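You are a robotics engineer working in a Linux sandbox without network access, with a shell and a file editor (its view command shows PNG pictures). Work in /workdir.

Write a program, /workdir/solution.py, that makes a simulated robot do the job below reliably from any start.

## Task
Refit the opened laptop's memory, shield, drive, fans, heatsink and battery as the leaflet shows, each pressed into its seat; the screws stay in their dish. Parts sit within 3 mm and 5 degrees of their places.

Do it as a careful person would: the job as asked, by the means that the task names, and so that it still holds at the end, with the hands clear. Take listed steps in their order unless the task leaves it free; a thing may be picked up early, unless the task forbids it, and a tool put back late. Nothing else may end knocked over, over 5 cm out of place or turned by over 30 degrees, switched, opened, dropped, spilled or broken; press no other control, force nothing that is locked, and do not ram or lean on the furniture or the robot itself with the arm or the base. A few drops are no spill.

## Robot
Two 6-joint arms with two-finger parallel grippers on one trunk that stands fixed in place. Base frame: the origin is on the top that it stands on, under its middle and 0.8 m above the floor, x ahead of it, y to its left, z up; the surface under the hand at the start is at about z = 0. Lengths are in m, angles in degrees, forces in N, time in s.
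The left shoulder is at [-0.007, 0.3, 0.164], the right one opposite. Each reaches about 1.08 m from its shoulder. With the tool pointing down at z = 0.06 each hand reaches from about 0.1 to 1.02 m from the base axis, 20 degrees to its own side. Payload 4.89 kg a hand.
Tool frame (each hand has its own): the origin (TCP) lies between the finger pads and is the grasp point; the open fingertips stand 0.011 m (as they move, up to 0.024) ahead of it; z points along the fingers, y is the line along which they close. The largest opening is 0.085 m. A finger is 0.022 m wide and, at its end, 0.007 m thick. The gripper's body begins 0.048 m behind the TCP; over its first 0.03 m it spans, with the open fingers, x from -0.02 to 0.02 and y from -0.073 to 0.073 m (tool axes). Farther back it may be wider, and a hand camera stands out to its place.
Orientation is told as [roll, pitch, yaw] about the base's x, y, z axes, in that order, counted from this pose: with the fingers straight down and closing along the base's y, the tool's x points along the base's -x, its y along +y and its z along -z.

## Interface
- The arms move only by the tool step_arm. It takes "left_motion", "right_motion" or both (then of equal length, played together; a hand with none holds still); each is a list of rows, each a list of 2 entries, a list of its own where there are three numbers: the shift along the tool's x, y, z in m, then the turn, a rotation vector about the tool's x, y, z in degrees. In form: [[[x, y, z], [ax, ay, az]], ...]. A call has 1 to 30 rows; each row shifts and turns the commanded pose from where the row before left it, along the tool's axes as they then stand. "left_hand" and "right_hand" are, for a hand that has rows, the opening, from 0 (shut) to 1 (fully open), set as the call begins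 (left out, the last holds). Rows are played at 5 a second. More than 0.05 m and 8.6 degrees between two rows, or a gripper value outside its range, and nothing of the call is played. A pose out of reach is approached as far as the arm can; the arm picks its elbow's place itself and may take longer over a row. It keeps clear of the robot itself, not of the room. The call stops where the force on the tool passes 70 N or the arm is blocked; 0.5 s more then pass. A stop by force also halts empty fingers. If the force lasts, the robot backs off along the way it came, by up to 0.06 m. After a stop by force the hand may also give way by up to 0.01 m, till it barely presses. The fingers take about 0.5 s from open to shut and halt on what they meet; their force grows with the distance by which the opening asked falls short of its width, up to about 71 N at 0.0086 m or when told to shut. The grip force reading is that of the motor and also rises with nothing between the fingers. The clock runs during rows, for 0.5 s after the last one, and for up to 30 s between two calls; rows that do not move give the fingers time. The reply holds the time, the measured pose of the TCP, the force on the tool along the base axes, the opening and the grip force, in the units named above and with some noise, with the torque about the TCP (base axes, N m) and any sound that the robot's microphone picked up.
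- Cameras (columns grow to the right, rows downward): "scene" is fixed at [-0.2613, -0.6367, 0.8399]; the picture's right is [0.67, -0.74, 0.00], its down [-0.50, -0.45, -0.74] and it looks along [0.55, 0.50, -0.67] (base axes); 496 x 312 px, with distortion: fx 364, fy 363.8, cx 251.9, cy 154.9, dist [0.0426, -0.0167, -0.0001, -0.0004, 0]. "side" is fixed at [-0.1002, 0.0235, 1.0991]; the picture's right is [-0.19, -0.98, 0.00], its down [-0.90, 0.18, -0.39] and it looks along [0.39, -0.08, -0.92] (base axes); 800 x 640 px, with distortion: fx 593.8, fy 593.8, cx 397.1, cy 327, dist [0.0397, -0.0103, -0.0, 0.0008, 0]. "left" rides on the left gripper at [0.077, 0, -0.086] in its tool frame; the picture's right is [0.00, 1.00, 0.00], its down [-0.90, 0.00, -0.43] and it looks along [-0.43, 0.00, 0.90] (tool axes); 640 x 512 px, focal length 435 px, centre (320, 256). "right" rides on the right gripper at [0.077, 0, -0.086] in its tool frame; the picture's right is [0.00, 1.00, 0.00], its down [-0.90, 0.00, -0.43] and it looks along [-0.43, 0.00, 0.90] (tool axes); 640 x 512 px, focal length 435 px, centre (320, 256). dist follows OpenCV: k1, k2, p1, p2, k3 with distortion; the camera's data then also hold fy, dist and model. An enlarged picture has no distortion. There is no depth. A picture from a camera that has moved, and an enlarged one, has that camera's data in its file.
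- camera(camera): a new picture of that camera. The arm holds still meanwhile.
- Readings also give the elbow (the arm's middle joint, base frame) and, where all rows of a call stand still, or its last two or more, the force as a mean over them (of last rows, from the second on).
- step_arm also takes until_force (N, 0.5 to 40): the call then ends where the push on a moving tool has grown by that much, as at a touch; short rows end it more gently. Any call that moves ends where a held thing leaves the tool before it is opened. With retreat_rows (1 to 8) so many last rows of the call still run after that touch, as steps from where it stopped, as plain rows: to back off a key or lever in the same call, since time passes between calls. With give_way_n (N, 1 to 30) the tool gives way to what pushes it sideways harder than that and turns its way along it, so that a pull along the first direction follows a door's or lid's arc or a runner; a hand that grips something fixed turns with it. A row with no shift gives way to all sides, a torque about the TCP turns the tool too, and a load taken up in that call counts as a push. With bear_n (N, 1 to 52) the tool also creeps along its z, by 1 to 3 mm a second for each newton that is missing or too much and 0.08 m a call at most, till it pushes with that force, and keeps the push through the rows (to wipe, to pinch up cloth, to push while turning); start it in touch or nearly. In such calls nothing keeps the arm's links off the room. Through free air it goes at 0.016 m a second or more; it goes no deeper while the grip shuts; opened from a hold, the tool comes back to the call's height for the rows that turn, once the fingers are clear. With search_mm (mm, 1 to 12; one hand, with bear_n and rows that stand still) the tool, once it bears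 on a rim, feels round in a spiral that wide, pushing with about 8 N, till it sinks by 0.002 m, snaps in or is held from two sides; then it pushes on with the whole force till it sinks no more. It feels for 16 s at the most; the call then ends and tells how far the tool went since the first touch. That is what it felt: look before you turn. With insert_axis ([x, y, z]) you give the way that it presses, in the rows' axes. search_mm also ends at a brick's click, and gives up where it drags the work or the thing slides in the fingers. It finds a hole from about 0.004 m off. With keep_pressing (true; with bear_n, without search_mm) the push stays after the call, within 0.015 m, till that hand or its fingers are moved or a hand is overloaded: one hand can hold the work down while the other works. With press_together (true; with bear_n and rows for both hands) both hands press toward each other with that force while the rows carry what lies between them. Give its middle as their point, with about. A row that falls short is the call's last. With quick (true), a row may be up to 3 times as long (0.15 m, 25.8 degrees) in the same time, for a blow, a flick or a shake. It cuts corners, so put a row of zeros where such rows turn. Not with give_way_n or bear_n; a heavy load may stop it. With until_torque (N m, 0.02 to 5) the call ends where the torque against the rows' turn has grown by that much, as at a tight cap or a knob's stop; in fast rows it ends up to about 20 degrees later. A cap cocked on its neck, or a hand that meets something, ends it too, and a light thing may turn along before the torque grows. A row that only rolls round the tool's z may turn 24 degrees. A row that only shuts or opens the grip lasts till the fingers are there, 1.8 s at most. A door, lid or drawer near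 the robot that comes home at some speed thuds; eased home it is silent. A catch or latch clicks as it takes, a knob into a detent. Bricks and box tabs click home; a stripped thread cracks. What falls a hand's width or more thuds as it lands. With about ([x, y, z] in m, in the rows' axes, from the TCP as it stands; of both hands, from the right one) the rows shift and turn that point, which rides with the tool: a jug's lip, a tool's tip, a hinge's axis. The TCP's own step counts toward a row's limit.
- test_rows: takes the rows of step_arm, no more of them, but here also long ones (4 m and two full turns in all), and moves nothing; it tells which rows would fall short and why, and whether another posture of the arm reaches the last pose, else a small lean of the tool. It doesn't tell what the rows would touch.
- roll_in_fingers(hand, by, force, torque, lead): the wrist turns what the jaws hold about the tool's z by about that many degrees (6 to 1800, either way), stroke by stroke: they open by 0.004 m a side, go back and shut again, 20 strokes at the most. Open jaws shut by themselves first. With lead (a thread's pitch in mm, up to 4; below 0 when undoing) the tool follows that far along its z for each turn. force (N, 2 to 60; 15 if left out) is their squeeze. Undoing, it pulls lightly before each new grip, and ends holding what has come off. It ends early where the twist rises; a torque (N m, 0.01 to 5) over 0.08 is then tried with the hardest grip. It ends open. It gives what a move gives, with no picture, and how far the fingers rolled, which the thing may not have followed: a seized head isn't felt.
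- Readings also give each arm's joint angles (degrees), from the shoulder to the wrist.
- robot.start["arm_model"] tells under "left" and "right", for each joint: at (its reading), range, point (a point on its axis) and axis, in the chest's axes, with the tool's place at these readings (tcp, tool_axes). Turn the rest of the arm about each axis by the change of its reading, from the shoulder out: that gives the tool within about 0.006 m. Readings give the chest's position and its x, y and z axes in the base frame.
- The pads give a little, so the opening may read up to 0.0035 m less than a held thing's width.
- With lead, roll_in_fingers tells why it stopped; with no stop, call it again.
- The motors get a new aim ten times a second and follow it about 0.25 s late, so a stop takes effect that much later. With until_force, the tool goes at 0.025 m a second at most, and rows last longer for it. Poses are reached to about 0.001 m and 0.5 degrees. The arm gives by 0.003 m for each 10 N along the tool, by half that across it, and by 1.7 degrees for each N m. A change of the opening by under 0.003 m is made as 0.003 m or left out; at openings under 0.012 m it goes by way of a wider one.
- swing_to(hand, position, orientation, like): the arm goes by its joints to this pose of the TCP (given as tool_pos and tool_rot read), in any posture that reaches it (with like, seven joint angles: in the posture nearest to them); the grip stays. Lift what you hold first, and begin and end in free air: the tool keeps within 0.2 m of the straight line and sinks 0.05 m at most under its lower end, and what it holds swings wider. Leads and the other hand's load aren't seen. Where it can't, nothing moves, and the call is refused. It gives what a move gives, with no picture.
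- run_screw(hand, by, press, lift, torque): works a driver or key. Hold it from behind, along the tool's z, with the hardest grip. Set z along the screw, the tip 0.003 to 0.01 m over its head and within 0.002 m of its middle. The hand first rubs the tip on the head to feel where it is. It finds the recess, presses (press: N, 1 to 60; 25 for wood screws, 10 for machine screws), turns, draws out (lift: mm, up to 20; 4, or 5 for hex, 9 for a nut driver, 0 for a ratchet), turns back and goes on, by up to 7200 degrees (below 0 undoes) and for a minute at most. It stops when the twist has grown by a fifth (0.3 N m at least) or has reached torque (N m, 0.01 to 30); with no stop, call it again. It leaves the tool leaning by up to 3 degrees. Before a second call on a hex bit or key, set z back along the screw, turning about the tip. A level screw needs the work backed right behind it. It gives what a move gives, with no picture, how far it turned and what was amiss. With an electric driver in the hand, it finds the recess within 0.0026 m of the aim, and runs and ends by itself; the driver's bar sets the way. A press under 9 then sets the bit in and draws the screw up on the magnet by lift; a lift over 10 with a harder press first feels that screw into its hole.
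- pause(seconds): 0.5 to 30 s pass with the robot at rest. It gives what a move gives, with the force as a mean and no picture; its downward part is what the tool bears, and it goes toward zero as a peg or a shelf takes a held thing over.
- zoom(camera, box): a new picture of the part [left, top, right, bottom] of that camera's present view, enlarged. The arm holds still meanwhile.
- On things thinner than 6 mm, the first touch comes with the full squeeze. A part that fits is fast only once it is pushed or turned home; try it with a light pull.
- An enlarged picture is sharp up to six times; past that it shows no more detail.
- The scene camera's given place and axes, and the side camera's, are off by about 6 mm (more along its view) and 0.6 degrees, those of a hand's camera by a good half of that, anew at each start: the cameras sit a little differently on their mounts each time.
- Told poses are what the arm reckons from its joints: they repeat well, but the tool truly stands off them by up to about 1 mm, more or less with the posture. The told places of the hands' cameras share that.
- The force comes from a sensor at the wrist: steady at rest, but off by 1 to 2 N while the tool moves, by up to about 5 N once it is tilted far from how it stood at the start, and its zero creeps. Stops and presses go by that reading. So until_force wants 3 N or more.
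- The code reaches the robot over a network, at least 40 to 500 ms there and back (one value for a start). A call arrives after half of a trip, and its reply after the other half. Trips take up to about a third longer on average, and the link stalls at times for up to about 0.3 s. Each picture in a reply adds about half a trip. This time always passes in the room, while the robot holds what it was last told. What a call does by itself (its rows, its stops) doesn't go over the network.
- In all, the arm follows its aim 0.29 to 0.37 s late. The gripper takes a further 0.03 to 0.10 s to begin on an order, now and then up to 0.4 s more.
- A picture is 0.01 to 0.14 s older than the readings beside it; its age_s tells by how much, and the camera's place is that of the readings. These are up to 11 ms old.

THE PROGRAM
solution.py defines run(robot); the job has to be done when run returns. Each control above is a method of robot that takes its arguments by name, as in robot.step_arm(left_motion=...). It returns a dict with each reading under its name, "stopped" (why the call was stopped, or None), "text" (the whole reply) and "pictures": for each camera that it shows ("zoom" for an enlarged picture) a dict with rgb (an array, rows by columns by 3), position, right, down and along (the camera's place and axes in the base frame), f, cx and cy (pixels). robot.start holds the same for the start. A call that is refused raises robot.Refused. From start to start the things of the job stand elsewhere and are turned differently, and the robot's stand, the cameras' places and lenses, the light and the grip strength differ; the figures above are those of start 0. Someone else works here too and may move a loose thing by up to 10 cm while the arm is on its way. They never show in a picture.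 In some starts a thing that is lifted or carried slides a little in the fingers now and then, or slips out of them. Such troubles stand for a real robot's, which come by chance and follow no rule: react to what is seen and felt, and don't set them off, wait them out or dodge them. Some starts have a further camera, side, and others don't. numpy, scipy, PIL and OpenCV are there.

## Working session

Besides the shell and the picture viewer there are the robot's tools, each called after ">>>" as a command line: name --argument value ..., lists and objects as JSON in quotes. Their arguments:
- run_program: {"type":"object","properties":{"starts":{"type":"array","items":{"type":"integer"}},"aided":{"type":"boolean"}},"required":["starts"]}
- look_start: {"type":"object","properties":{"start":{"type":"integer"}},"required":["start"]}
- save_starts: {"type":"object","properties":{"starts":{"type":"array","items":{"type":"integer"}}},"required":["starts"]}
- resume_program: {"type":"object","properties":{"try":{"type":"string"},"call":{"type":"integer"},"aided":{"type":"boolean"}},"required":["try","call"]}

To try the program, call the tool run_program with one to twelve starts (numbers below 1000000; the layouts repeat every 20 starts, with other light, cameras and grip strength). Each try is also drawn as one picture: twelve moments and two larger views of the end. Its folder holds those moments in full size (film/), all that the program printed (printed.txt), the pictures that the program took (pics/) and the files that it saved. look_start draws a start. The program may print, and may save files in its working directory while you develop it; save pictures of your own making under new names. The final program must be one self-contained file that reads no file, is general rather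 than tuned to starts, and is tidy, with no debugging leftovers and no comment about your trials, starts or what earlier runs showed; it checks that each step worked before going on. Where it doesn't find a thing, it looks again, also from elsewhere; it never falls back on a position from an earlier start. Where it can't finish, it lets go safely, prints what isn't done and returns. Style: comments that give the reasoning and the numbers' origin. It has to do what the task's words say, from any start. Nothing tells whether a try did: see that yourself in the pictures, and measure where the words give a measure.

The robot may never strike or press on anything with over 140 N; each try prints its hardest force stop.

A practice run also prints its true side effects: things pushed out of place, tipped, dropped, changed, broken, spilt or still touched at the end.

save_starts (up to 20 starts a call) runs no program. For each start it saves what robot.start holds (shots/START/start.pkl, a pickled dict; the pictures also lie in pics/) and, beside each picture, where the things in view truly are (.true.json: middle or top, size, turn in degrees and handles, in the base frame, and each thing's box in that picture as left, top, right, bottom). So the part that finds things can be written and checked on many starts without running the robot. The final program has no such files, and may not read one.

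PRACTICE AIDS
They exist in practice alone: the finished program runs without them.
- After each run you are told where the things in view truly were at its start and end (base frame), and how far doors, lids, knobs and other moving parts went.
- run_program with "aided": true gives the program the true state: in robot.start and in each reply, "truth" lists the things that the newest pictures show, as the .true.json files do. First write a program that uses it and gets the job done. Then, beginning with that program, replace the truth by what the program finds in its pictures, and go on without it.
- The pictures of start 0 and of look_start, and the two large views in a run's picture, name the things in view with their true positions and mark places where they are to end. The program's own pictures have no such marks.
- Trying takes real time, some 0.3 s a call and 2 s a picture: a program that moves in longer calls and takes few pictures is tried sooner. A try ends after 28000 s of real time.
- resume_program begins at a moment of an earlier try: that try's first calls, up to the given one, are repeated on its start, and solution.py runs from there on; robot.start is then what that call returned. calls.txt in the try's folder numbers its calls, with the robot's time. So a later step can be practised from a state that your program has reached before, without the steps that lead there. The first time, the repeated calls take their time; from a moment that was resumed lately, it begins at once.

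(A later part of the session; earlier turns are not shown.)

```bash
cd /workdir && cat src/a_head.py src/d_arm.py
```

```text
import contextlib
import itertools
import re

import cv2
import numpy as np
from scipy import fft
from scipy.optimize import least_squares
from scipy.spatial.transform import Rotation

MM = 0.001
UP = np.array([0., 0., 1.])


class Trouble(Exception):
    """A step did not work; the message says how."""


class Slip(Trouble):
    """The robot ended a move because what it held seemed to leave the fingers."""


# ---------------------------------------------------------------- poses (4 x 4, metres, degrees)

def frame(position=(0, 0, 0), turn=(0, 0, 0)):
    """The pose with this origin, turned by this rotation vector."""
    pose = np.eye(4)
    pose[:3, :3] = Rotation.from_rotvec(turn, degrees=True).as_matrix()
    pose[:3, 3] = position
    return pose


def level(position, yaw=0.):
    return frame(position, UP * yaw)


def leaning(position, yaw, lean, roll=0.):
    """A pose from the angles in which the robot tells its tool's orientation."""
    return frame(position, Rotation.from_euler('xyz', [roll, lean, yaw], degrees=True).as_rotvec(degrees=True))


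def raised(pose, height):
    return frame(UP * height) @ pose


def inverse(pose):
    return np.linalg.inv(pose)


def carry(pose, points):
    return np.asarray(points, float) @ pose[:3, :3].T + pose[:3, 3]


def turn_of(pose):
    return Rotation.from_matrix(pose[:3, :3]).as_rotvec(degrees=True)


def yaw_of(pose):
    return np.degrees(np.arctan2(pose[1, 0], pose[0, 0]))


def tilt_of(pose):
    return np.degrees(np.arccos(min(1., pose[2, 2])))


def flat(pose):
    return level(pose[:3, 3], yaw_of(pose))


def wrap(angle):
    return (angle + 180) % 360 - 180


def tip_ahead(width):
    """How far the fingertips stand ahead of the TCP: they swing on 55 mm links (24 mm shut, 11 mm open)."""
    return np.sqrt(0.055 ** 2 - (width / 2 - 0.006) ** 2) - 0.0307


# ---------------------------------------------------------------- the arms
# A hand's frame is its tool frame turned half round y: z points up the fingers, and yaw 0, lean 0 is straight down.

TO_TOOL = np.array([-1, 1, -1])
STILL = [[0, 0, 0], [0, 0, 0]]
OPEN, FINGER = 0.085, 0.022  # the widest opening, and a finger's breadth
TOUCH = 3.5  # N, just over the force reading's error in motion
CAMERA = np.array([-0.077, 0, 0.086])  # the hand camera's place in the hand's frame
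UPPER_ARM, FOREARM = 0.425, 0.392  # from the arm model
SHORTEST, LONGEST = 0.166, 0.79  # from shoulder to wrist: the elbow folds to 164 degrees, and is not to be stretched
BERTH = 0.1  # the robot keeps a hand's camera and knuckles this far from the middle of a column or shoulder
PARKED = 165  # heading of the idle arm: 5 degrees short of its stop, with its shoulder turned away from the bench
# A shelf hangs over the bench from this x and z on; the wrist's joints are 0.06 m thick round their middles.
SHELF, ROOM = np.array([0.5, 0.48]), 0.08
CLEAR = 0.09  # TCP height at which the empty fingers pass over everything on the bench


class Link:
    """The line to the robot: its latest readings, and every sound so far."""

    def __init__(self, robot):
        self.robot, self.now, self.sounds = robot, robot.start, []

    def call(self, name, **arguments):
        try:
            reply = getattr(self.robot, name)(**arguments)
        except self.robot.Refused as refusal:
            raise Trouble(f'{name} was refused: {refusal}') from refusal
        self.now = {**self.now, **reply}
        for text in reply['text'].splitlines():
            if text.startswith('heard'):
                self.sounds += re.findall('snap|pop', text)
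        return reply


class Arm:
    def __init__(self, link, name):
        self.link, self.name = link, name
        self.side = 1 if name == 'left' else -1
        start = link.robot.start
        bases = {hand: np.add(start['chest position'], model['point'][0]) for hand, model in start['arm_model'].items()}
        self.base, self.other_base = bases[name], bases['right' if name == 'left' else 'left']
        self.mount, self.calibrated = np.eye(4), False

    def read(self, what):
        return self.link.now[f'{self.name}_{what}']

    @property
    def pose(self):
        return leaning(self.read('tool_pos'), *self.read('tool_rot')[::-1])

    @property
    def width(self):
        return self.read('grip_width')

    @property
    def tip(self):
        return carry(self.pose, -UP * tip_ahead(self.width))

    def look(self):
        picture = self.link.call('camera', camera=self.name)['pictures'][self.name]
        return View(picture, self.mount, self.pose, self.width)

    def posture(self, pose):
        """What a pose needs: the heading of the arm's plane, the span from shoulder to wrist, and room by the shelf.

        From the arm model: the wrist is 0.242 m up the hand, 0.134 m beside the arm's plane, on a 0.1 m link.
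        """
        wrist = carry(pose, UP * 0.242) - self.base
        heading = np.arctan2(wrist[1], wrist[0]) + self.side * np.arcsin(min(1, 0.134 / np.hypot(*wrist[:2])))
        ahead = np.array([np.cos(heading), np.sin(heading), 0])
        link = np.cross(np.cross(UP, ahead), pose[:3, 2])
        bend = wrist - 0.1 * link / np.linalg.norm(link)
        reach = ahead * (bend @ ahead) + UP * bend[2]
        span = np.linalg.norm(reach)
        along = np.clip((UPPER_ARM ** 2 - FOREARM ** 2 + span ** 2) / (2 * span), 0, UPPER_ARM)
        elbow = (along * reach + np.sqrt(UPPER_ARM ** 2 - along ** 2) * np.cross(reach, np.cross(UP, ahead))) / span
        joints = self.base + np.vstack([wrist, bend, np.linspace(elbow, reach, 7)])
        room = np.linalg.norm(np.maximum(SHELF - joints[:, ::2], 0), axis=1).min()
        return np.degrees(heading), span if bend @ ahead > 0.05 else 0., room

    def crowded(self, pose, width):
        """The base of the arm whose column or shoulder, 0.138 m to its side, the hand would come too close to."""
        hand = carry(pose, [CAMERA, (0, 0.03 + width / 2, 0.05), (0, -0.03 - width / 2, 0.05)])
        for base, bearing in ((self.base, self.posture(pose)[0] - 90 * self.side),
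                              (self.other_base, (90 - PARKED) * self.side)):
            body = np.linspace([base, base], [base * [1, 1, 0], carry(level(base, bearing), (0.138, 0, 0))], 8)
            if np.linalg.norm(hand[:, None] - body.reshape(-1, 3), axis=2).min() < BERTH:
                return base

    def reaches(self, pose, width=OPEN):
        heading, span, room = self.posture(pose)
        return (SHORTEST + 0.004 < span < LONGEST and abs(wrap(yaw_of(pose) - heading)) < 165 and room > ROOM + 0.004
                and self.crowded(pose, width + 0.006) is None)

    def unwound(self, pose):
        """Position, yaw, lean and roll, with the yaw counted as the last joint has to turn for it."""
        roll, lean, yaw = Rotation.from_matrix(pose[:3, :3]).as_euler('xyz', degrees=True)
        heading = self.posture(pose)[0]
        return np.r_[pose[:3, 3], heading + wrap(yaw - heading), lean, roll]

    def rows(self, rows, width=None, **options):
        """Plays the rows; gives why the robot stopped them, or None."""
        if width is not None:
            options[f'{self.name}_hand'] = float(np.clip(width / OPEN, 0, 1))
        for first in range(0, len(rows), 30):
            stopped = self.link.call('step_arm', **{f'{self.name}_motion': rows[first:first + 30]}, **options)['stopped']
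            if stopped:
                return stopped

    def row(self, shift, turn=(0, 0, 0)):
        """The row for a shift and a turn along the base's axes."""
        return [(TO_TOOL * (np.asarray(step) @ self.pose[:3, :3])).tolist() for step in (shift, turn)]

    def follow(self, poses, width=None, **options):
        start = self.pose
        steps = [inverse(a) @ b for a, b in zip([start] + poses, poses)]
        rows = [[(TO_TOOL * step[:3, 3]).tolist(), (TO_TOOL * turn_of(step)).tolist()] for step in steps]
        stopped = self.rows(rows + [STILL], width, **options) or ''
        # Out of reach the arm falls short without a word, so its arrival is checked.
        if np.linalg.norm((self.pose - poses[-1])[:3, 3]) < 0.005:
            return
        if 'left the tool' in stopped:
            raise Slip('the load shifted')
        if stopped:
            back = (start - self.pose)[:3, 3]
            self.shift(back * min(1, 0.03 / (np.linalg.norm(back) + MM)))
        raise Trouble(f'the {self.name} hand did not arrive: {stopped or "out of reach"}')

    def ease(self, pose, width):
        """Shifts a pose, a millimetre at a time, until the shelf, the robot's body and the arm's length allow it."""
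        for _ in range(300):
            _, span, room = self.posture(pose)
            base = self.base if span < SHORTEST else self.crowded(pose, width)
            if room < ROOM:
                way = np.array([-1., 0, -1])
            elif base is not None:
                way = (pose[:3, 3] - base) * [1, 1, 0]
            elif span > LONGEST + 0.015:
                way = (self.base - pose[:3, 3]) * [1, 1, 0]
            else:
                break
            pose = frame(MM * way / np.linalg.norm(way)) @ pose
        return pose

    def move(self, goal, width=None, stride=0.03, **options):
        """A move that is as straight as the arm allows."""
        start, end = self.unwound(self.pose), self.unwound(goal)
        count = max(np.linalg.norm((end - start)[:3]) / stride, np.linalg.norm((end - start)[3:]) / (200 * stride))
        steps = np.linspace(start, end, int(count) + 2)[1:]
        self.follow([self.ease(leaning(step[:3], *step[3:]), width or self.width) for step in steps], width, **options)

    def travel(self, goal, height, width=None, stride=0.03):
        """Up, across with the TCP at least this high, and down; the fingers change their opening up there."""
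        for pose in self.pose, goal:
            if pose[2, 3] < height - 0.005:
                self.move(raised(pose, height - pose[2, 3]), width if pose is goal else None, stride)
        self.move(goal, width, stride)

    def settle(self, goal):
        """The last millimetres: the arm takes aims in whole millimetres and half degrees, so only those are asked."""
        for _ in range(4):
            shift = np.round((goal - self.pose)[:3, 3] / (1.05 * MM)) * MM
            turn = np.round(turn_of(goal @ inverse(self.pose)) / 0.55) * 0.5
            if not (shift.any() or turn.any()):
                return
            self.rows([self.row(shift, turn), STILL])

    def descend(self, goal):
        """To a pose close over something: in line with it first, then down, and no farther than a touch."""
        above = raised(goal, self.pose[2, 3] - goal[2, 3])
        if np.linalg.norm((above - self.pose)[:2, 3]) > 0.002 or np.linalg.norm(turn_of(above @ inverse(self.pose))) > 1:
            self.move(above, stride=0.006)
        if not self.lower(self.pose[2, 3] - goal[2, 3], 0.003):
            self.settle(goal)

    def shift(self, way, stride=0.01, width=None, **options):
        count = int(np.linalg.norm(way) / stride) + 1
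        return self.rows([self.row(np.divide(way, count))] * count, width, **options)

    def lower(self, depth, stride=0.001):
        """Straight down by whole millimetres; gives whether it touched something on the way."""
        return depth > 0.5 * MM and bool(self.shift(-UP * round(depth, 3), stride, until_force=TOUCH))

    def bearing(self, force):
        """The options with which rows keep up a downward push."""
        return {'bear_n': force, 'insert_axis': self.row(-UP)[0]}

    def push(self, force):
        """Under load the arm spreads outward with 0.3 of the force; giving way keeps that from dragging the work."""
        self.rows([STILL] * 8, give_way_n=2, **self.bearing(force))

    def fingers(self, width):
        self.rows([STILL] * 3, width)

    def around(self, radius, bearing, height=0.28):
        return level(carry(level(self.base * [1, 1, 0], bearing), (radius, 0, height)), bearing)

    def swing(self, bearing):
        """Round its own base on a tight circle, which stays in front of the shelf and above the bench's things."""
        start = np.degrees(np.arctan2(*(self.pose[:2, 3] - self.base[:2])[::-1]))
        height = max(self.pose[2, 3], 0.12)
        self.travel(self.around(0.3, start, height), height, OPEN)
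        self.move(self.around(0.3, start))
        self.follow([self.around(0.3, step) for step in np.linspace(start, bearing, int(abs(bearing - start) / 7) + 2)[1:]])

    def park(self):
        """Out to its side, so that the other arm can work right up to this one's base."""
        self.swing(125 * self.side)
        self.move(self.around(0.45, (PARKED - 17) * self.side))  # at this radius the arm heads 17 degrees farther round

    def unpark(self):
        self.move(self.around(0.3, 125 * self.side))
        self.swing(0)

    def draw_back(self):
        """Away from the shelf, level, and outward so that the hands do not meet."""
        back = self.pose[0, 3] - 0.32
        if back > 0:
            self.shift(np.array([-back, 0.4 * back * self.side, 0]), 0.03)

    def lookouts(self, point, distance, yaws, leans):
        """The poses in reach from which the point shows above the fingers."""
        poses = [leaning((0, 0, 0), yaw, lean) for lean in leans for yaw in yaws]
        for pose in poses:
            # The upper middle of the picture lies 14 degrees ahead of the fingers' direction.
            pose[:3, 3] = point - carry(pose, CAMERA + distance * np.array([0.24, 0, -0.97]))
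        return [pose for pose in poses if self.reaches(pose)]
```

```bash
cd /workdir && cat src/z_dev.py; cat mk.sh res.py last.sh lg.sh; ls
```

```text
# ======================================================================== development only
import pickle, time as _time, traceback
np.set_printoptions(precision=2, suppress=True, linewidth=170)
DEV = dict(n=0, link=None, shots={}, states={}, cpu=0)
NAMES = {id(v): k for k, v in list(globals().items()) if isinstance(v, Drawing)}
def ps(T): return 'None' if T is None else '(%.2f %.2f %.2f | %.2f %.2f %.2f)' % (*T[:3, 3] * 1000, *turn_of(T))
import builtins
def log(*a):
    with open('log.txt', 'a') as f: builtins.print('%3d %6.1f' % (DEV['n'], DEV['link'].now['time_s'] if DEV['link'] else 0), *a, file=f)
def print(*a): log('!!!!', *a); DEV.setdefault('said', []).append(str(a[0])[:60])
def _wrap(owner, name, after):
    old = getattr(owner, name) if not isinstance(owner, dict) else owner[name]
    def new(*a, **k):
        r = old(*a, **k); after(r, *a, **k); return r
    if isinstance(owner, dict): owner[name] = new
    else: setattr(owner, name, new)
def _call(r, link, name, **k):
    if DEV.get('job'): DEV['states'][DEV['n']] = snapshot(DEV['job'])
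    DEV['n'] += 1; DEV['link'] = link; DEV['truth'] = r.get('truth') or DEV.get('truth')
    notes = [l[:90] for l in r['text'].split('\n') if l.startswith(('heard', 'stopped'))]
    if name == 'step_arm':
        h = 'left' if 'left_motion' in k else 'right'
        if notes or 'bear_n' in k or 'until_force' in k or (h + '_hand' in k and not np.any(k[h + '_motion'])):
            T = leaning(r[h + '_tool_pos'], *r[h + '_tool_rot'][::-1])
            log('   ', h, {x: round(v, 3) for x, v in k.items() if isinstance(v, (int, float))}, 'tip', carry(T, -UP * tip_ahead(r[h + '_grip_width'])) * 1000, r[h + '_tool_rot'],
                'F', r[h + '_contact_force'], 'w', r[h + '_grip_width'], r[h + '_grasp_force'], [n[:22] + n[30:62] if n.startswith('stopped in') else n for n in notes] or '')
    if name == 'camera':
        DEV['pic'] = r['pictures'][k['camera']]
_wrap(Link, 'call', _call)
_wrap(Job, '__init__', lambda r, job, robot: DEV.update(job=job, link=job.link))
BY = {p.name: p for p in PARTS}
def snapshot(job):
    return pickle.dumps(dict(laptop=job.laptop, places={p.name: T for p, T in job.places.items()}, seated={p.name: T for p, T in job.seated.items()},
        sounds=list(job.link.sounds), hushed=job.hushed, arm=job.arm.name, arms={a.name: (a.mount, a.calibrated) for a in job.arms}))
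def restore(robot, state, n):
    robot.start.setdefault('arm_model', {h: dict(point=[[0.06, y, -0.1639]]) for h, y in (('left', 0.42), ('right', -0.42))})
    job, s = Job(robot), pickle.loads(state); DEV['n'] = n
    job.laptop = s['laptop']; job.places = {BY[k]: T for k, T in s['places'].items()}; job.seated = {BY[k]: T for k, T in s['seated'].items()}
    job.link.sounds += s.get('sounds', ['snap'] * len(job.seated)); DEV['ns'] = len(job.link.sounds); job.hushed = s.get('hushed', len(job.seated))
    for a in job.arms:
        a.mount[:], a.calibrated = s['arms'][a.name]
        if a.name == s['arm']: job.arm = a
    return job
def truth(*names):
    for t in DEV['truth'] or []:
        if any(n in t['name'] for n in names) and 'blue' not in t['name']: log('   TRUE', t['name'], t['centre'], t.get('yaw'), t.get('tilt'), t.get('foot_top_z'))
def _look(v, arm):
    v.n = DEV['n']
    DEV['shots'][v.n] = dict(jpg=cv2.imencode('.png', DEV['pic']['rgb'])[1], cam={k: x for k, x in DEV['pic'].items() if k != 'rgb'}, arm=arm.name, hand=arm.pose, width=arm.width, mount=arm.mount.copy(), truth=DEV['truth'], fits=[])
_wrap(Arm, 'look', _look)
def _locate(r, drawing, guess, views, radius, turn, covers=(), **k):
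    log('  locate', NAMES[id(drawing)], [v.n for v in views], ps(r[0]), '%.2f' % r[1], 'moved', ps(inverse(guess) @ r[0]))
    for v in views: DEV['shots'][v.n]['fits'].append(dict(name=NAMES[id(drawing)], pose=r[0], share=r[1], guess=guess, views=[v.n for v in views], covers=[(NAMES[id(d)], T) for d, T in covers], options=k, radius=radius, turn=turn))
_wrap(globals(), 'locate', _locate)
_wrap(Bench, 'spot_laptop', lambda r, job, v: log('  spot laptop', v.n, ps(r)))
_wrap(Bench, 'spot_part', lambda r, job, part, v: log('  spot', part.name, v.n, ps(r)))
_wrap(Arm, 'push', lambda r, arm, f: DEV.setdefault('pushes', []).append('%d:%.2f%s' % (f, DEV['job'].height() * 1000, '' if DEV.get('ns', 0) == len(arm.link.sounds) else str(arm.link.sounds[DEV.get('ns', 0):]))) or DEV.update(ns=len(arm.link.sounds)))
_wrap(Job, 'touch', lambda r, job, part, spot: DEV.update(pushes=['t:%.2f%s' % (job.height() * 1000, job.link.sounds[DEV.get('ns', 0):] or '')], ns=len(job.link.sounds)))
_wrap(Job, 'press', lambda r, job, part, spot, forces: log('PRESSED', part.name, '%.0f' % (spot[1] * 1000), 'proud %.2f' % (r[1] * 1000), job.arm.name, job.arm.read('tool_rot')[1], *DEV['pushes'], job.link.sounds[DEV['ns']:] or ''))
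_wrap(Bench, 'calibrate', lambda r, job, g: log('calibrated', r, job.arm.name, ps(job.arm.mount), 'laptop', ps(job.laptop)))
_wrap(Job, 'sight_both', lambda r, job, part, held: log(' offset', part.name, ps(job.offset(part, job.arm.pose @ r)), 'held', ps(r)))
_wrap(Job, 'inspect', lambda r, job, part: (log(' INSPECT', part.name, job.arm.name, ps(r[1])), truth(TRUE[part.name])))
_wrap(Job, 'refit', lambda r, job, part: log('==== SEATED', part.name, ps(inverse(part.seat) @ job.seated[part])))
TRUE = {'memory': 'memory module', 'drive': 'teal ssd', 'shield': 'shield', 'brown fan': 'brown cool', 'black fan': 'black cool', 'heatsink': 'heatsink', 'battery': 'laptop battery'}
for _n in ('slide', 'pick', 'place'):
    def _pre(old, n=_n):
        def new(job, part, *a): log('>>', n, part.name); return old(job, part, *a)
        return new
    setattr(Job, _n, _pre(getattr(Job, _n)))
def peek(job, name, point, yaw, lean, dist=0.14, k=3):
    arm = job.arm; P = carry(job.laptop, np.multiply(point, MM))
    pose = leaning((0, 0, 0), yaw, lean); pose[:3, 3] = P - carry(pose, CAMERA + dist * np.array([0.24, 0, -0.97]))
    if not arm.reaches(pose): log('peek out of reach', name); return
    arm.travel(pose, 0.06, OPEN); v = arm.look(); u = v.pixels(np.eye(4), P)
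    box = [int(u[0] - 320 / k), int(u[1] - 256 / k), int(u[0] + 320 / k), int(u[1] + 256 / k)]
    cv2.imwrite('z_%s.png' % name, job.link.call('zoom', camera=arm.name, box=box)['pictures']['zoom']['rgb'][..., ::-1])
def probe(job, point, yaw=0, forces=(8,), back=True):
    arm = job.arm; goal = level(carry(job.laptop, np.multiply(point, MM)) + UP * tip_ahead(0), yaw_of(job.laptop) + yaw)
    arm.travel(raised(goal, 0.02), 0.06, 0); arm.descend(raised(goal, 0.006)); arm.lower(0.012); z = [arm.tip[2] * 1000]; h = len(job.link.sounds)
    done = []
    for f in forces:
        arm.push(f) if f <= 52 else arm.rows([arm.row(-UP * MM)] * 4 + [STILL] * 4); z.append(arm.tip[2] * 1000); z.append('F%.0f' % arm.read('contact_force')[2]); new = job.link.sounds[h:]; z += new; h = len(job.link.sounds)
        if new[-1:] == ['snap']: break
        done.append(f)
    for f in [x for x in done[::-1] if x < 50] + [2]:
        arm.push(f); z.append(arm.tip[2] * 1000); z += job.link.sounds[h:]; h = len(job.link.sounds)
    arm.shift(UP * 0.02, 0.005); log('PROBE', point, ['%.2f' % x if not isinstance(x, str) else x for x in z], job.link.sounds[h:])
def drag(job, point, ways, yaw=0, force=6):
    arm = job.arm; goal = level(carry(job.laptop, np.multiply(point, MM)) + UP * tip_ahead(0), yaw_of(job.laptop) + yaw)
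    arm.travel(raised(goal, 0.02), 0.06, 0); arm.descend(raised(goal, 0.006)); arm.lower(0.012); t0 = arm.tip; out = []
    for w in [(0, 0)] + ways + [None]:
        if w is None: arm.push(2)
        else: arm.rows([arm.row(np.multiply((*w, 0), MM))] + [STILL] * 3, **arm.bearing(force))
        d = (arm.tip - t0) * 1000; F = arm.read('contact_force'); out.append('%.1f,%.1f z%.2f F%.1f,%.1f,%.0f' % (d[0], d[1], arm.tip[2] * 1000, *F))
    arm.shift(UP * 0.02, 0.005); log('PROBE drag', point, ' | '.join(out))
def pinch(job, spot, width, ways, force=4, z=0.014):
    arm = job.arm; P = flat(job.places[BY['heatsink']]); p = carry(P, np.multiply((*spot, 0), MM)); p[2] = z + tip_ahead(width * MM)
    goal = level(p, yaw_of(P) + 90)
    arm.travel(raised(goal, 0.02), 0.06, (width + 5) * MM); arm.descend(raised(goal, 0.006)); arm.descend(goal); arm.fingers((width - 3) * MM); t0 = arm.tip; out = ['w %.1f g %.0f off %s' % (arm.width * 1000, arm.read('grasp_force'), (arm.pose - goal)[:3, 3] * 1000)]
    for w in [(0, 0)] + ways + [None]:
        if w is None: arm.push(1.5)
        else: arm.rows([arm.row(np.multiply((*w, 0), MM))] + [STILL] * 3, **arm.bearing(force))
        d = (arm.tip - t0) * 1000; F = arm.read('contact_force'); out.append('%.1f,%.1f z%.2f F%.1f,%.1f,%.0f' % (d[0], d[1], arm.tip[2] * 1000, *F))
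    arm.fingers(arm.width + 0.003); arm.shift(UP * 0.02, 0.005); log('PROBE pinch', spot, ' | '.join(out))
def height(job, pts, yaw=0):
    arm = job.arm; out = []
    for i, point in enumerate(pts):
        goal = level(carry(job.laptop, np.multiply((*point, 19), MM)) + UP * tip_ahead(0), yaw_of(job.laptop) + yaw)
        arm.travel(goal, 0.06, 0) if i == 0 else arm.move(goal, stride=0.015)
        arm.lower(0.014); t = carry(inverse(job.laptop), arm.tip) * 1000; out.append('%.0f,%.0f: %.1f' % (t[0], t[1], arm.tip[2] * 1000)); arm.shift(UP * (0.02 - arm.tip[2]))
    log('PROBE h', yaw, ' | '.join(out))
def tap(job, part, spot):
    job.touch(part, np.multiply(spot, MM)); h = job.height() * 1000; job.arm.shift(UP * 0.01); log('TAP', spot, '%.2f' % h, job.link.sounds[DEV['ns']:]); return h
def sweep(job, part, start, way, z, yaw=0):
    """start: fingertip middle in the seat's frame"""
    arm = job.arm; S = job.laptop @ part.seat; p = carry(S, np.multiply((*start, 0), MM)); p[2] = z * MM + tip_ahead(0)
    goal = level(p, yaw_of(S) + yaw); arm.travel(raised(goal, 0.012), 0.06, 0); arm.descend(goal); out = []
    for w in [(0, 0)] + way:
        arm.rows([arm.row(np.multiply((*w, 0)[:3], MM)), STILL, STILL]); t = carry(inverse(S), arm.tip) * 1000
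        out.append('%.1f,%.1f z%.1f F%.1f,%.1f,%.1f' % (t[0], t[1], arm.tip[2] * 1000, *arm.read('contact_force')) + str(job.link.sounds[DEV['ns']:] or '')); DEV['ns'] = len(job.link.sounds)
    arm.shift(UP * 0.015); log('SWEEP', ' | '.join(out))
_run = run
def run(robot):
    t = _time.time()
    try:
        globals().get('dev_run', _run)(robot)
    except Exception:
        log(traceback.format_exc(limit=-4)); builtins.print(traceback.format_exc(limit=0)[-150:])
    DEV['states'][DEV['n']] = snapshot(DEV['job'])
    pickle.dump(DEV['shots'], open('shots.pkl', 'wb')); pickle.dump(DEV['states'], open('states.pkl', 'wb'))
    job = DEV['job']
    builtins.print('real %.0f s; %d troubles; ' % (_time.time() - t, len(DEV.get('said', []))) + ''.join(x[0] for x in job.link.sounds), len(job.seated), 'seated')
def feelings(job, what):
    arm = job.arm; t = carry(inverse(job.laptop), arm.tip) * 1000
    log('   FEEL', what, 'tip %.2f %.2f %.2f' % tuple(t), arm.read('tool_rot'), 'F', arm.read('contact_force'), 'T', arm.read('torque'), job.link.sounds[DEV['ns']:] or ''); DEV['ns'] = len(job.link.sounds)
def landing(job, H, aim, high, low):
    arm = job.arm; views, off = job.inspect(H); _, hold = job.plan_carry(H, job.places[H]); held = job.pick(H, hold, views)
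    start, seat = flat(arm.pose @ held), job.laptop @ H.seat
    for stop in [frame((min(0, seat[0, 3] - start[0, 3]), 0, 0)) @ start, raised(seat, 0.03)]: job.bring(H, held, stop, 0.02)
    A = level((aim[0] * MM, aim[1] * MM, 0), aim[2])
    held = job.sight_both(H, held)
    arm.descend(raised(job.laptop @ H.seat @ A, high * MM) @ inverse(held)); held = job.sight_both(H, held)
    for rnd in range(2):
        goal = raised(job.laptop @ H.seat @ A, high * MM) @ inverse(held); out = []
        for i in range(12):
            e = inverse(A) @ job.offset(H, arm.pose @ held); p = carry(e, [(-0.03, 0, 0), (0.05, 0, 0), (0, 0.15, 0), (0, -0.15, 0)]) * 1000
            err = max(abs(p[0, 1]), abs(p[1, 1]), abs(p[2, 0]) / 2.5, abs(p[3, 0]) / 2.5); out.append('%.2f' % err)
            if err < 0.25: break
            sg = (-1) ** i
            arm.follow([raised(goal, 0.004) @ level((0.003 * sg, 0.003 * (-1) ** (i // 2), 0), 2 * sg), goal]); arm.settle(goal)
        log('   dither', *out)
        if i == 0 and rnd: break
        held = job.sight_both(H, held)
    if low < high: arm.lower((high - low) * MM)
    log('RELEASE', aim, high, low, ps(job.offset(H, arm.pose @ held)))
    job.places[H] = arm.pose @ held; job.let_go()
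    job.inspect(H); tap(job, H, (18, 165, 0.3)); tap(job, H, (18, -161, 0.3))
def rub(job, part, spot, ways, force):
    arm = job.arm; job.touch(part, np.multiply(spot, MM)); t0 = arm.tip; out = ['t%.2f' % (t0[2] * 1000)]
    def note(w=''):
        d = (arm.tip - t0) * 1000; out.append('%s %.1f,%.1f z%.2f F%.0f,%.0f,%.0f%s' % (w, d[0], d[1], arm.tip[2] * 1000, *arm.read('contact_force'), ''.join(x[0] for x in job.link.sounds[DEV['ns']:]))); DEV['ns'] = len(job.link.sounds)
    arm.push(force); note()
    for w in ways:
        arm.rows([arm.row(np.multiply((*w, 0), MM))] + [STILL] * 3, **arm.bearing(force)); note('%d%d' % w)
    for f in (force / 2, 2): arm.push(f); note()
    arm.shift(UP * 0.02, 0.005); log('RUB', spot, ' |'.join(out))
def landing2(job, H, y0, shift, tilt, back=None, x0=0, yaw0=0):
    arm = job.arm; views, off = job.inspect(H); _, hold = job.plan_carry(H, job.places[H]); held = job.pick(H, hold, views)
    def entry(t): return level((x0 * MM, y0 * MM, 0), yaw0) @ frame((0, -0.161, 0), (t, 0, 0)) @ frame((0, 0.161, 0))
    E = entry(tilt)
    job.bring(H, held, raised(job.laptop @ H.seat @ E, 0.03), 0.02)
    held = job.sight_both(H, held)
    for height, slack, tries in (0.012, 0.002, 1), (0.005, 0.0009, 5):
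        for attempt in range(tries):
            goal = raised(job.laptop @ H.seat @ E, H.release + height) @ inverse(held)
            if attempt > 1: arm.move(raised(goal, 0.004) @ level((0, 0, 0), 2 * (-1) ** attempt))
            arm.descend(goal); held = job.sight_both(H, held)
            offset = inverse(E) @ job.offset(H, arm.pose @ held)
            if H.miss(offset) < slack + 0.0001 * attempt: break
    def note(w): log('LAND', w, ps(job.offset(H, arm.pose @ held)), arm.read('contact_force'), ''.join(x[0] for x in job.link.sounds[DEV['ns']:])); DEV['ns'] = len(job.link.sounds)
    note('aligned %s' % ((y0, shift, tilt, back, x0, yaw0),))
    arm.lower(offset[2, 3] - H.release); arm.rows([STILL] * 2); note('down')
    S = job.laptop @ H.seat
    arm.rows([arm.row(S[:3, 1] * shift * MM)] + [STILL] * 3); note('shifted')
    back = tilt if back is None else back
    P = carry(S, (0, -0.161, 0)); start = arm.pose
    arm.follow([frame(P, -S[:3, 0] * back * k / 3) @ frame(-P) @ start for k in (1, 2, 3)]); arm.rows([STILL] * 2); note('level')
    held = job.sight_both(H, held); note('seen')
    job.places[H] = arm.pose @ held; job.let_go()
    tap(job, H, (18, 160, 0.3))
def shove(job, part, spot, forces, ways=(), yaw=0, roll=0):
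    arm = job.arm; P = job.places[part]; place = level(carry(P, np.multiply(spot, MM)), yaw_of(P))
    hold = level((0, 0, 0), yaw) @ frame(turn=(roll, 0, 0)) @ frame((0, np.sign(roll) * 0.007, tip_ahead(0)))
    arm.travel(raised(place @ hold, 0.02), CLEAR, 0); arm.descend(raised(place @ hold, 0.005)); arm.lower(0.014); t0 = arm.tip
    out = ['t%.2f' % (t0[2] * 1000)]
    def note(w=''):
        d = (arm.tip - t0) * 1000; F, T = np.array(arm.read('contact_force')), np.array(arm.read('torque')); T = T - np.cross(arm.tip - arm.pose[:3, 3], F)
        out.append('%s %.1f,%.1f z%.2f F%.0f,%.0f,%.0f @%.0f,%.0f %s' % (w, d[0], d[1], arm.tip[2] * 1000, *F, -T[1] / F[2] * 1000, T[0] / F[2] * 1000, ''.join(x[0] for x in job.link.sounds[DEV['ns']:]))); DEV['ns'] = len(job.link.sounds)
    for f in forces: arm.push(f); note()
    for w in ways:
        arm.rows([arm.row(np.multiply((*w, 0), MM))] + [STILL] * 3, **arm.bearing(forces[-1])); note('%d%d' % w)
    for f in (forces[-1] / 2, 8, 2): arm.push(f)
    note(); arm.shift(UP * 0.02, 0.005); log('SHOVE', spot, roll, ' |'.join(out))
def landing3(job, H, y0, tilt, y1=0, deep=0.5, x0=0):
    arm = job.arm; views, off = job.inspect(H); _, hold = job.plan_carry(H, job.places[H]); held = job.pick(H, hold, views)
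    def entry(t, y, z): return frame((x0 * MM, y * MM + 0.17, z * MM), (-t, 0, 0)) @ frame((0, -0.17, 0))
    E = entry(tilt, y0, 0)
    job.bring(H, held, raised(job.laptop @ H.seat @ E, 0.03), 0.02)
    held = job.sight_both(H, held)
    for height, slack, tries in (0.014, 0.002, 1), (0.008, 0.0009, 5):
        for attempt in range(tries):
            goal = raised(job.laptop @ H.seat @ E, height) @ inverse(held)
            if attempt > 1: arm.move(raised(goal, 0.004) @ level((0, 0, 0), 2 * (-1) ** attempt))
            arm.descend(goal); held = job.sight_both(H, held)
            offset = inverse(E) @ job.offset(H, arm.pose @ held)
            if H.miss(offset) < slack + 0.0001 * attempt: break
    def note(w):
        o = job.offset(H, arm.pose @ held); log('LAND', w, ps(o), 'fin', carry(o, (0, 0.17, 0)) * 1000 - [0, 170, 0], arm.read('contact_force'), ''.join(x[0] for x in job.link.sounds[DEV['ns']:])); DEV['ns'] = len(job.link.sounds)
    note('aligned %s' % ((y0, tilt, y1, deep, x0),))
    S = job.laptop @ H.seat
    arm.lower(offset[2, 3] - deep * MM); arm.rows([STILL] * 2); note('down')
    arm.move(S @ entry(tilt, y1, deep) @ inverse(held), stride=0.001); arm.rows([STILL] * 2); note('shifted')
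    arm.follow([S @ entry(t, y1, deep) @ inverse(held) for t in np.linspace(tilt, 0.5, 7)[1:]]); arm.rows([STILL] * 2); note('level')
    held = job.sight_both(H, held); note('seen')
    job.places[H] = arm.pose @ held; job.let_go()
    job.inspect(H)
    tap(job, H, (18, 165, 0.3))
def landing4(job, H, y0, tilt, y1=-0.2, deep=-1.5):
    arm = job.arm; views, off = job.inspect(H); _, hold = job.plan_carry(H, job.places[H]); held = job.pick(H, hold, views)
    def entry(t, y, z): return frame((0, y * MM + 0.17, z * MM), (-t, 0, 0)) @ frame((0, -0.17, 0))
    E = entry(tilt, y0, 0)
    job.bring(H, held, raised(job.laptop @ H.seat @ E, 0.03), 0.02)
    held = job.sight_both(H, held)
    for height, slack, tries in (0.014, 0.002, 1), (0.008, 0.0009, 5):
        for attempt in range(tries):
            goal = raised(job.laptop @ H.seat @ E, height) @ inverse(held)
            if attempt > 1: arm.move(raised(goal, 0.004) @ level((0, 0, 0), 2 * (-1) ** attempt))
            arm.descend(goal); held = job.sight_both(H, held)
            offset = inverse(E) @ job.offset(H, arm.pose @ held)
            if H.miss(offset) < slack + 0.0001 * attempt: break
    def note(w):
        o = job.offset(H, arm.pose @ held); f = lambda y: '%.1f,%.1f,%.1f' % tuple(carry(o, (0, y * MM, 0)) * 1000 - [0, y, 0])
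        log('LAND', w, 'L', f(170), 'R', f(-170), 'ry %.1f' % turn_of(o)[1], arm.read('contact_force'), arm.read('torque')[0], ''.join(x[0] for x in job.link.sounds[DEV['ns']:])); DEV['ns'] = len(job.link.sounds)
    note('aligned %s' % ((y0, tilt, y1, deep),))
    S = job.laptop @ H.seat
    arm.lower(offset[2, 3] - 0.5 * MM); arm.rows([STILL] * 2); note('down')
    arm.move(S @ entry(tilt, y1, deep) @ inverse(held), stride=0.001); arm.rows([STILL] * 2); note('shifted')
    poses = [S @ entry(t, y1, deep) @ inverse(held) for t in np.linspace(tilt, 1, 7)[1:]]
    with contextlib.suppress(Trouble): arm.follow(poses, until_force=TOUCH)
    arm.rows([STILL] * 2); note('level')
    for w in 0, 1, -1, -1, 1:
        if job.offset(H, arm.pose @ held)[2, 3] < 0.003 and w: break
        arm.rows([arm.row(S[:3, 1] * w * MM)] + [STILL] * 3, **arm.bearing(3)); note('wiggle %d' % w)
    held = job.sight_both(H, held); note('seen')
    arm.shift(UP * MM)
    job.places[H] = arm.pose @ held; job.let_go()
    job.inspect(H)
    tap(job, H, (18, 165, 0.3))
def landing5(job, H, views, y0=-0.3, shift=1, tilt=1.1, rock=2.3):
    arm = job.arm; _, hold = job.plan_carry(H, job.places[H]); held = job.pick(H, hold, views)
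    G = np.array([0, -0.086, 0])
    def entry(y, t): return frame(G + [0, y * MM, 0], (t, 0, 0)) @ frame(-G)
    def note(w):
        o = job.offset(H, arm.pose @ held); f = lambda y: '%.1f,%.1f,%.1f' % tuple(carry(o, (0, y * MM, 0)) * 1000 - [0, y, 0])
        log('LAND', w, 'L', f(165), 'R', f(-165), 'ry %.1f' % turn_of(o)[1], arm.read('contact_force'), arm.read('torque')[0], ''.join(x[0] for x in job.link.sounds[DEV['ns']:])); DEV['ns'] = len(job.link.sounds)
    E = entry(y0, tilt)
    job.bring(H, held, raised(job.laptop @ H.seat @ E, 0.03), 0.02)
    held = job.sight_both(H, held)
    arm.descend(raised(job.laptop @ H.seat @ E, 0.014) @ inverse(held)); held = job.sight_both(H, held)
    for rnd in range(4):
        for attempt in range(5):
            goal = raised(job.laptop @ H.seat @ E, 0.0095) @ inverse(held)
            if attempt > 1 or rnd: arm.move(raised(goal, 0.004) @ level((0, 0, 0), 2 * (-1) ** attempt))
            arm.descend(goal); held = job.sight_both(H, held)
            offset = inverse(E) @ job.offset(H, arm.pose @ held)
            if H.miss(offset) < 0.0009 + 0.0001 * attempt: break
        note('aligned')
        arm.lower(offset[2, 3] - 2.6 * MM); arm.rows([STILL] * 2); note('down')
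        if carry(job.offset(H, arm.pose @ held), G)[2] < 0.004: break
        arm.shift(UP * 0.006)
    S = job.laptop @ H.seat
    arm.rows([arm.row(S[:3, 1] * shift * MM)] + [STILL] * 2); note('shifted')
    P = carry(arm.pose @ held, G - [0.044, 0, 0]); start = arm.pose
    arm.follow([frame(P, -S[:3, 0] * rock * k / 4) @ frame(-P) @ start for k in (1, 2, 3, 4)]); arm.rows([STILL] * 2); note('rocked')
    job.places[H] = arm.pose @ held; job.let_go()
    job.inspect(H); job.press(H, np.array([0.018, 0.165, 0]), [12])
    return job.inspect(H)[0]
def reseat(job, H, views, up=1.5, shift=1, down=1.0):
    arm = job.arm; _, hold = job.plan_carry(H, job.places[H]); held = job.grasp(H, hold, views)
    def note(w):
        o = job.offset(H, arm.pose @ held); f = lambda y: '%.1f,%.1f,%.1f' % tuple(carry(o, (0, y * MM, 0)) * 1000 - [0, y, 0])
        log('LAND', w, 'L', f(165), 'R', f(-165), 'ry %.1f' % turn_of(o)[1], arm.read('contact_force'), arm.read('torque')[0], ''.join(x[0] for x in job.link.sounds[DEV['ns']:])); DEV['ns'] = len(job.link.sounds)
    note('gripped')
    S = job.laptop @ H.seat; P = carry(arm.pose @ held, (0, -0.161, 0)); start = arm.pose
    def at(t, y): return frame(P + S[:3, 1] * y * MM, S[:3, 0] * t) @ frame(-P) @ start
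    arm.follow([at(t, 0) for t in np.linspace(0, up, 4)[1:]]); note('up')
    arm.follow([at(up, shift)] * 2); note('shifted')
    arm.follow([at(t, shift) for t in np.linspace(up, -down, 7)[1:]] + [at(-down, shift)]); note('down')
    job.places[H] = arm.pose @ held; job.let_go()
    job.inspect(H); job.press(H, np.array([0.018, 0.165, 0]), [12])
    return job.inspect(H)
def terrain(job, H, grid, spot=(-44, 116), width=9.6):
    arm = job.arm; P = job.places[H]; p = carry(P, np.multiply((*spot, -0.6), MM)); top = p[2]; p[2] += tip_ahead(width * MM) - 0.0032
    goal = level(p, yaw_of(P) + 90)
    arm.travel(raised(goal, 0.02), 0.06, (width + 6) * MM); arm.descend(raised(goal, 0.006)); arm.descend(goal); arm.fingers((width - 5) * MM); t0 = arm.tip; start = arm.pose
    log('PINCH top %.1f tip %.1f w %.1f g %.0f' % (top * 1000, t0[2] * 1000, arm.width * 1000, arm.read('grasp_force')), (arm.pose - goal)[:3, 3] * 1000, arm.read('contact_force'))
    for dx, dy in grid:
        up = frame((dx * MM, dy * MM, 0.0025)) @ start
        arm.shift(UP * (up[2, 3] - arm.pose[2, 3])); arm.follow([up]); arm.settle(up); a = (arm.tip - t0) * 1000; Fa = arm.read('contact_force')
        arm.rows([arm.row(-UP * MM)] * 7 + [STILL] * 2, until_force=5); b = (arm.tip - t0) * 1000; Fb = arm.read('contact_force')
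        arm.rows([STILL] * 4, **arm.bearing(5)); c = (arm.tip - t0) * 1000
        log('MAP', dx, dy, 'up %.1f,%.1f,%.1f F%.0f,%.0f' % (*a, *Fa[:2]), '| dn %.1f,%.1f,%.1f' % tuple(b), '| bear %.1f,%.1f,%.1f F%.1f,%.1f,%.1f T%.2f,%.2f' % (*c, *arm.read('contact_force'), *arm.read('torque')[:2]), 'w%.1f' % (arm.width * 1000), ''.join(x[0] for x in job.link.sounds[DEV['ns']:])); DEV['ns'] = len(job.link.sounds)
    job.let_go()
def wedge(job, part, spot, ways, light, forces):
    arm = job.arm; job.touch(part, np.multiply(spot, MM)); arm = job.arm; t0 = arm.tip; out = [arm.name + ' t%.2f' % (t0[2] * 1000)]
    def note(w=''):
        d = (arm.tip - t0) * 1000; out.append('%s %.1f,%.1f z%.1f F%.0f,%.0f,%.0f%s' % (w, d[0], d[1], job.height() * 1000, *arm.read('contact_force'), ''.join(x[0] for x in job.link.sounds[DEV['ns']:]))); DEV['ns'] = len(job.link.sounds)
    arm.push(light); note()
    for w in ways:
        arm.rows([arm.row(np.multiply((*w, 0), MM))] + [STILL] * 3, **arm.bearing(light)); note('%d%d' % w)
    for f in forces: arm.push(f); note()
    arm.shift(UP * 0.02, 0.005); log('WEDGE', spot, ' |'.join(out))
#!/bin/sh
# mk.sh            final program;  mk.sh dev [extra.py]  with logging
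cd /workdir
cat src/a_head.py src/b_draw0.py src/b_draw1.py src/c_vision.py src/d_arm.py src/e_job.py > solution.py
[ -n "$1" ] && cat src/z_dev.py $2 >> solution.py
python3 -c "import solution"
# res.py RUN CALL < body : builds solution.py that goes on from that call with the job's state
import sys,pickle,glob,os,textwrap
r,call=sys.argv[1].split('_'),int(sys.argv[2]); d=glob.glob('/workdir/runs/%03d_start%s'%(int(r[0]),r[1] if r[1:] else '*'))[0]
st=pickle.load(open(d+'/states.pkl','rb'))[call]
open('/workdir/extra.py','w').write('\ndef dev_run(robot):\n    job = restore(robot, %r, %d); arm = job.arm\n'%(st,call)+textwrap.indent(sys.stdin.read(),'    '))
os.system('/workdir/mk.sh dev extra.py'); print(os.path.relpath(d,'/workdir'),call)
#!/bin/sh
cd /workdir; date; for d in $(ls -d runs/$(ls runs | tail -1 | cut -c1-3)_*); do echo "== $d"; grep -v "  locate \|TRUE\| tip \[\|  spot${1:+\|$1}" $d/log.txt | sed 's/^ *\([0-9]*\) *[0-9.]* */\1 /; s/  */ /g' | cut -c1-${W:-260}; done
#!/bin/sh
# lg.sh RUN_startS [from] [to] : the main lines of the log;  with V=1 also the moves
f=$(ls /workdir/runs/*$1/log.txt)
if [ -n "$V" ]; then pat="  locate "; else pat="  locate \|TRUE\| tip \[\| offset "; fi
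( [ -n "$L" ] && cat $f || grep -v "$pat" $f; [ -z "$V" ] && grep "heard\|blocked" $f ) | sort -n -s -k1,1 | awk -v a=${2:-0} -v b=${3:-99999} '$1+0>=a && $1+0<=b' | sed 's/^ *\([0-9]*\) *[0-9.]* */\1 /; s/ROW[0-9]*he force on the tool changed by*/touch/; s/stopped in row [0-9]* (.\{0,8\}he force on the tool changed by*/touch/; s/  */ /g; s/{.until_force.: 3.5}/dn/' | cut -c1-170
ba.py
dv.py
e1.py
e10.py
e11.py
e12.py
e13.py
e14.py
e2.py
e3.py
e4.py
e5.py
e6.py
e7.py
e8.py
e9.py
exp.py
extra.py
goon.py
hm.py
last.sh
lg.sh
log.txt
mk.sh
mk1.py
mk2.py
mk3.py
mont.py
olib.py
or2.py
ortho.py
pics
po.pkl
rb.py
res.py
rf.py
rf1.py
rf2.py
rf3.py
rf4.py
rf5.py
rk.py
rm.py
runs
shots
solution.py
src
src_bak_0700
src_bak_1040
start0
sv.py
t1.py
t2.py
t3.py
t4.pkl
t4.py
t5.py
t6.py
t7.py
t8.py
tab.py
v
xlib.py
```

```bash
cd /workdir && cat src/c_vision.py
```

```text
# ---------------------------------------------------------------- seeing

class View:
    """A picture from a hand camera, in which drawings can be searched for and measured."""

    def __init__(self, picture, mount, hand, width):
        self.rgb = cv2.GaussianBlur(picture['rgb'].astype(np.float32), (0, 0), 0.7)
        self.slopes = [cv2.Sobel(self.rgb, -1, *way, scale=1 / 8) for way in ((1, 0), (0, 1))]
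        # Most of a picture is plain, so its lower quartile of slopes is the camera's grain.
        self.faint = max(1.0, 3 * np.percentile(np.hypot(*self.slopes).mean(2), 25))
        axes = np.stack([picture['right'], picture['down'], picture['along']], 1)
        self.told = frame(picture['position'], Rotation.from_matrix(axes).as_rotvec(degrees=True))
        self.mount = mount  # the camera's true place on the hand; shared, so calibrating mends old views too
        self.focal = picture['f']
        self.centre = np.array([picture['cx'], picture['cy']]) - 0.5
        self.clear = np.zeros(self.rgb.shape[:2], np.uint8)
        self.clear[3:-3, 3:-3] = 1
        for side in (-1, 1):
            finger = [(x, side * y, z) for x in (-0.012, 0.012) for y in (width / 2, width / 2 + 0.008)
                      for z in (-tip_ahead(width), 0.02)]
            knuckle = [(x, side * y, 0.025) for x in (-0.015, 0.015) for y in (0.4 * width, width / 2 + 0.045)]
            self.block(self.clear, cv2.convexHull(np.float32(self.pixels(hand, finger + knuckle)))[:, 0])

    @property
    def camera(self):
        return self.told @ self.mount

    def pixels(self, pose, points):
        seen = carry(inverse(self.camera) @ pose, points)
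        return self.centre + self.focal * seen[..., :2] / np.maximum(seen[..., 2:], 0.01)

    @staticmethod
    def block(mask, corners):
        corners = [np.int32(np.round(corners))]
        cv2.fillPoly(mask, corners, 0)
        cv2.polylines(mask, corners, True, 0, 7)

    def mask(self, covers):
        """The pixels that neither the fingers nor the (drawing, pose) pairs in covers hide."""
        mask = self.clear.copy()
        for drawing, pose in covers:
            self.block(mask, self.pixels(pose, drawing.outline))
        return mask

    @staticmethod
    def sample(image, pixels, how=cv2.INTER_LINEAR):
        return cv2.remap(image, np.float32(pixels), None, how)

    def colours(self, pose, x0, x1, y0, y1):
        """Red, green and blue at 49 spots of a patch (mm) on a thing's top."""
        spots = np.stack(np.broadcast_arrays(np.linspace(x0, x1, 7)[None], np.linspace(y0, y1, 7)[:, None], 0), -1)
        return self.sample(self.rgb, self.pixels(pose, spots * MM)).reshape(-1, 3) + 1

    def search(self, drawing, guess, radius, turn, covers=(), count=1):
        """The likeliest poses within radius and turn of the guess, best first.

        The picture is laid flat at the thing's height, and its edge directions are correlated with the
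        drawing's. Clutter has no favourite direction and sums to nothing, whatever the light.
        """
        pixel = (self.camera[2, 3] - guess[2, 3]) / self.focal
        cell = max(pixel, np.clip(radius / 8, drawing.size / 120, max(drawing.size / 40, 0.002)))
        half, span, fine = int(drawing.size / cell) + 2, int(radius / cell) + 1, round(cell / pixel)
        cells = 2 * (half + span) + 1
        axis = ((np.arange(cells * fine) + 0.5) / fine - cells / 2) * cell
        grid = np.stack(np.broadcast_arrays(axis[None], axis[:, None], np.median(drawing.points[:, 2])), -1)
        pixels = self.pixels(level(guess[:3, 3]), grid)
        flat = self.sample(self.rgb, pixels)
        slope = cv2.Sobel(flat, -1, 1, 0, scale=1 / 8) + 1j * cv2.Sobel(flat, -1, 0, 1, scale=1 / 8)
        power = (abs(slope) ** 2).mean(2) + (2 * self.faint) ** 2
        maps = np.dstack([slope.mean(2) / np.sqrt(power), (slope ** 2).mean(2) / power]).view(np.float32)
        maps *= self.sample(self.mask(covers), pixels, cv2.INTER_NEAREST)[..., None]
        maps = cv2.GaussianBlur(cv2.resize(maps, (cells, cells), interpolation=cv2.INTER_AREA), (0, 0), 0.6)
        size = [fft.next_fast_len(cells)] * 2
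        spectra = fft.fft2(maps.view(np.complex64).transpose(2, 0, 1), size)

        steps = int(np.radians(turn) * drawing.size / (1.5 * cell)) + 1
        yaws = np.linspace(-turn, turn, 2 * steps + 1)
        best, best_yaw = np.zeros((2, 2 * span + 1, 2 * span + 1))
        for yaw in yaws:
            axes = (level((0, 0, 0), yaw) @ guess)[:3, :3]
            spots = np.round(drawing.points @ axes[:2].T / cell).astype(int) + half
            outward = drawing.normals @ (axes[0] + 1j * axes[1])
            wanted = np.c_[-drawing.tones * outward, (drawing.tones == 0) * outward ** 2]
            pattern = np.zeros((2, 2 * half + 1, 2 * half + 1), np.complex64)
            np.add.at(pattern, (slice(None), spots[:, 1], spots[:, 0]), wanted.T)
            score = fft.ifft2((spectra * fft.fft2(pattern, size).conj()).sum(0)).real[:2 * span + 1, :2 * span + 1]
            best_yaw[score > best] = yaw
            best = np.maximum(best, score)

        poses = []
        while len(poses) < count and best.max() > 0:
            row, column = np.unravel_index(best.argmax(), best.shape)
            pose = level((0, 0, 0), best_yaw[row, column]) @ guess
            pose[:3, 3] = guess[:3, 3] + cell * np.array([column - span, row - span, 0])
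            # A wide search is coarse, too coarse to start a fit from.
            poses += self.search(drawing, pose, 2 * cell, 2 * (yaws[1] - yaws[0]), covers) if span > 16 else [pose]
            cv2.circle(best, (int(column), int(row)), 8, 0, -1)
        return poses

    def anywhere(self, drawing, height, count):
        """The likeliest poses in the whole picture, for a thing at about this height."""
        eye, way = self.camera[:3, 3], self.camera[:3, :3] @ [0, -0.2, 1]
        return self.search(drawing, level(eye + way * (height - eye[2]) / way[2]), 0.75 * eye[2], 180, count=count)

    def match(self, drawing, pose, reach, mask):
        """Looks across each drawn edge, reach pixels either way, for the edge in the picture.

        Gives the drawn points in sight, where each is seen, the way across it, and which were found.
        """
        points = drawing.points.copy()
        eye = (inverse(pose) @ self.camera)[:3, 3]
        # Where a side wall faces the camera, the outline that shows is its lower edge.
        points[:, 2] -= drawing.walls * (((eye - points) * drawing.normals).sum(1) > 0)
        pixels = self.pixels(pose, points)
        sight = self.sample(mask, pixels[None], cv2.INTER_NEAREST)[0] > 0
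        points, pixels, tones = points[sight], pixels[sight], drawing.tones[sight, None]
        if not sight.any():
            return points, pixels, pixels, sight[sight]
        along = self.pixels(pose, points + MM * np.cross(UP, drawing.normals[sight])) - pixels
        along /= np.linalg.norm(along, axis=1, keepdims=True)
        across = along[:, ::-1] * [-1, 1]
        offsets = np.arange(-reach - 1., reach + 2)
        rungs = pixels[:, None] + offsets[:, None] * across[:, None]
        slopes = np.stack([sum(self.sample(image, rungs + k * along[:, None], cv2.INTER_CUBIC) for k in (-2, 0, 2))
                           for image in self.slopes], -1) / 3
        rise, crosswise = (np.einsum('nkcd,nd->nkc', slopes, way) for way in (across, along))
        strength = np.where(tones, -tones * rise.mean(2), np.sqrt((rise ** 2).mean(2)))
        before, here, after = strength[:, :-2], strength[:, 1:-1], strength[:, 2:]
        peaks = (here > before) & (here >= after) & (here > self.faint + 2 * abs(crosswise[:, 1:-1]).mean(2))
        merit = peaks * np.sqrt(abs(here)) * np.exp(-(offsets[1:-1] / (reach + 1)) ** 2)
        pick = np.arange(len(points)), merit.argmax(1)
        bend = np.minimum(before - 2 * here + after, -1e-6)[pick]
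        shift = offsets[1:-1][pick[1]] + np.clip(0.5 * (before - after)[pick] / bend, -0.5, 0.5)
        return points, pixels + shift[:, None] * across, across, merit[pick] > 0


def fit(drawing, guess, views, covers=(), play=(0.002, 1.), whole=0.2):
    """Refines a pose by least squares over the edges; gives it with the share of them that fit.

    play is how far height (m) and tilt (degrees) are expected to differ from the guess. A few edges fit
    anywhere, so the share is counted out of at least the part whole of the drawing, in sight or not.
    """
    spread = [0.02, 0.02, play[0], play[1], play[1], 20.]
    masks = [view.mask(covers) for view in views]

    def posed(x):
        return guess @ frame(*np.split(x * spread, 2))

    def misses(x):
        pose = posed(x)
        return np.concatenate([((view.pixels(pose, points) - seen) * across).sum(1)[found]
                               for view, (points, seen, across, found) in zip(views, matches)])

    def costs(x):
        # Stray edges count less and less; neighbouring points err together, so ten count as one.
        miss = misses(x) / (0.3 * reach)
        return np.r_[miss / (1 + miss ** 2) ** 0.4 / np.sqrt(10), x]

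    x = np.zeros(6)
    for reach in (6, 4, 3, 2, 2):
        matches = [view.match(drawing, posed(x), reach, mask) for view, mask in zip(views, masks)]
        x = least_squares(costs, x, method='lm', max_nfev=50).x
    in_sight = sum(len(match[0]) for match in matches)
    return posed(x), (abs(misses(x)) < 1).sum() / max(in_sight, whole * len(drawing.points) * len(views))


def locate(drawing, guess, views, radius, turn, covers=(), **options):
    """The best fit near the guess, and its share: from the guess itself and from what a search turns up."""
    starts = [guess] + views[-1].search(drawing, guess, radius, turn, covers, count=2)
    found = [fit(drawing, start, views, covers, **options) for start in starts]
    # Long straight edges fit all along their length, so the guess is left only for something clearly better.
    return max(found, key=lambda item: item[1] + 0.02 * (item is found[0]))
```

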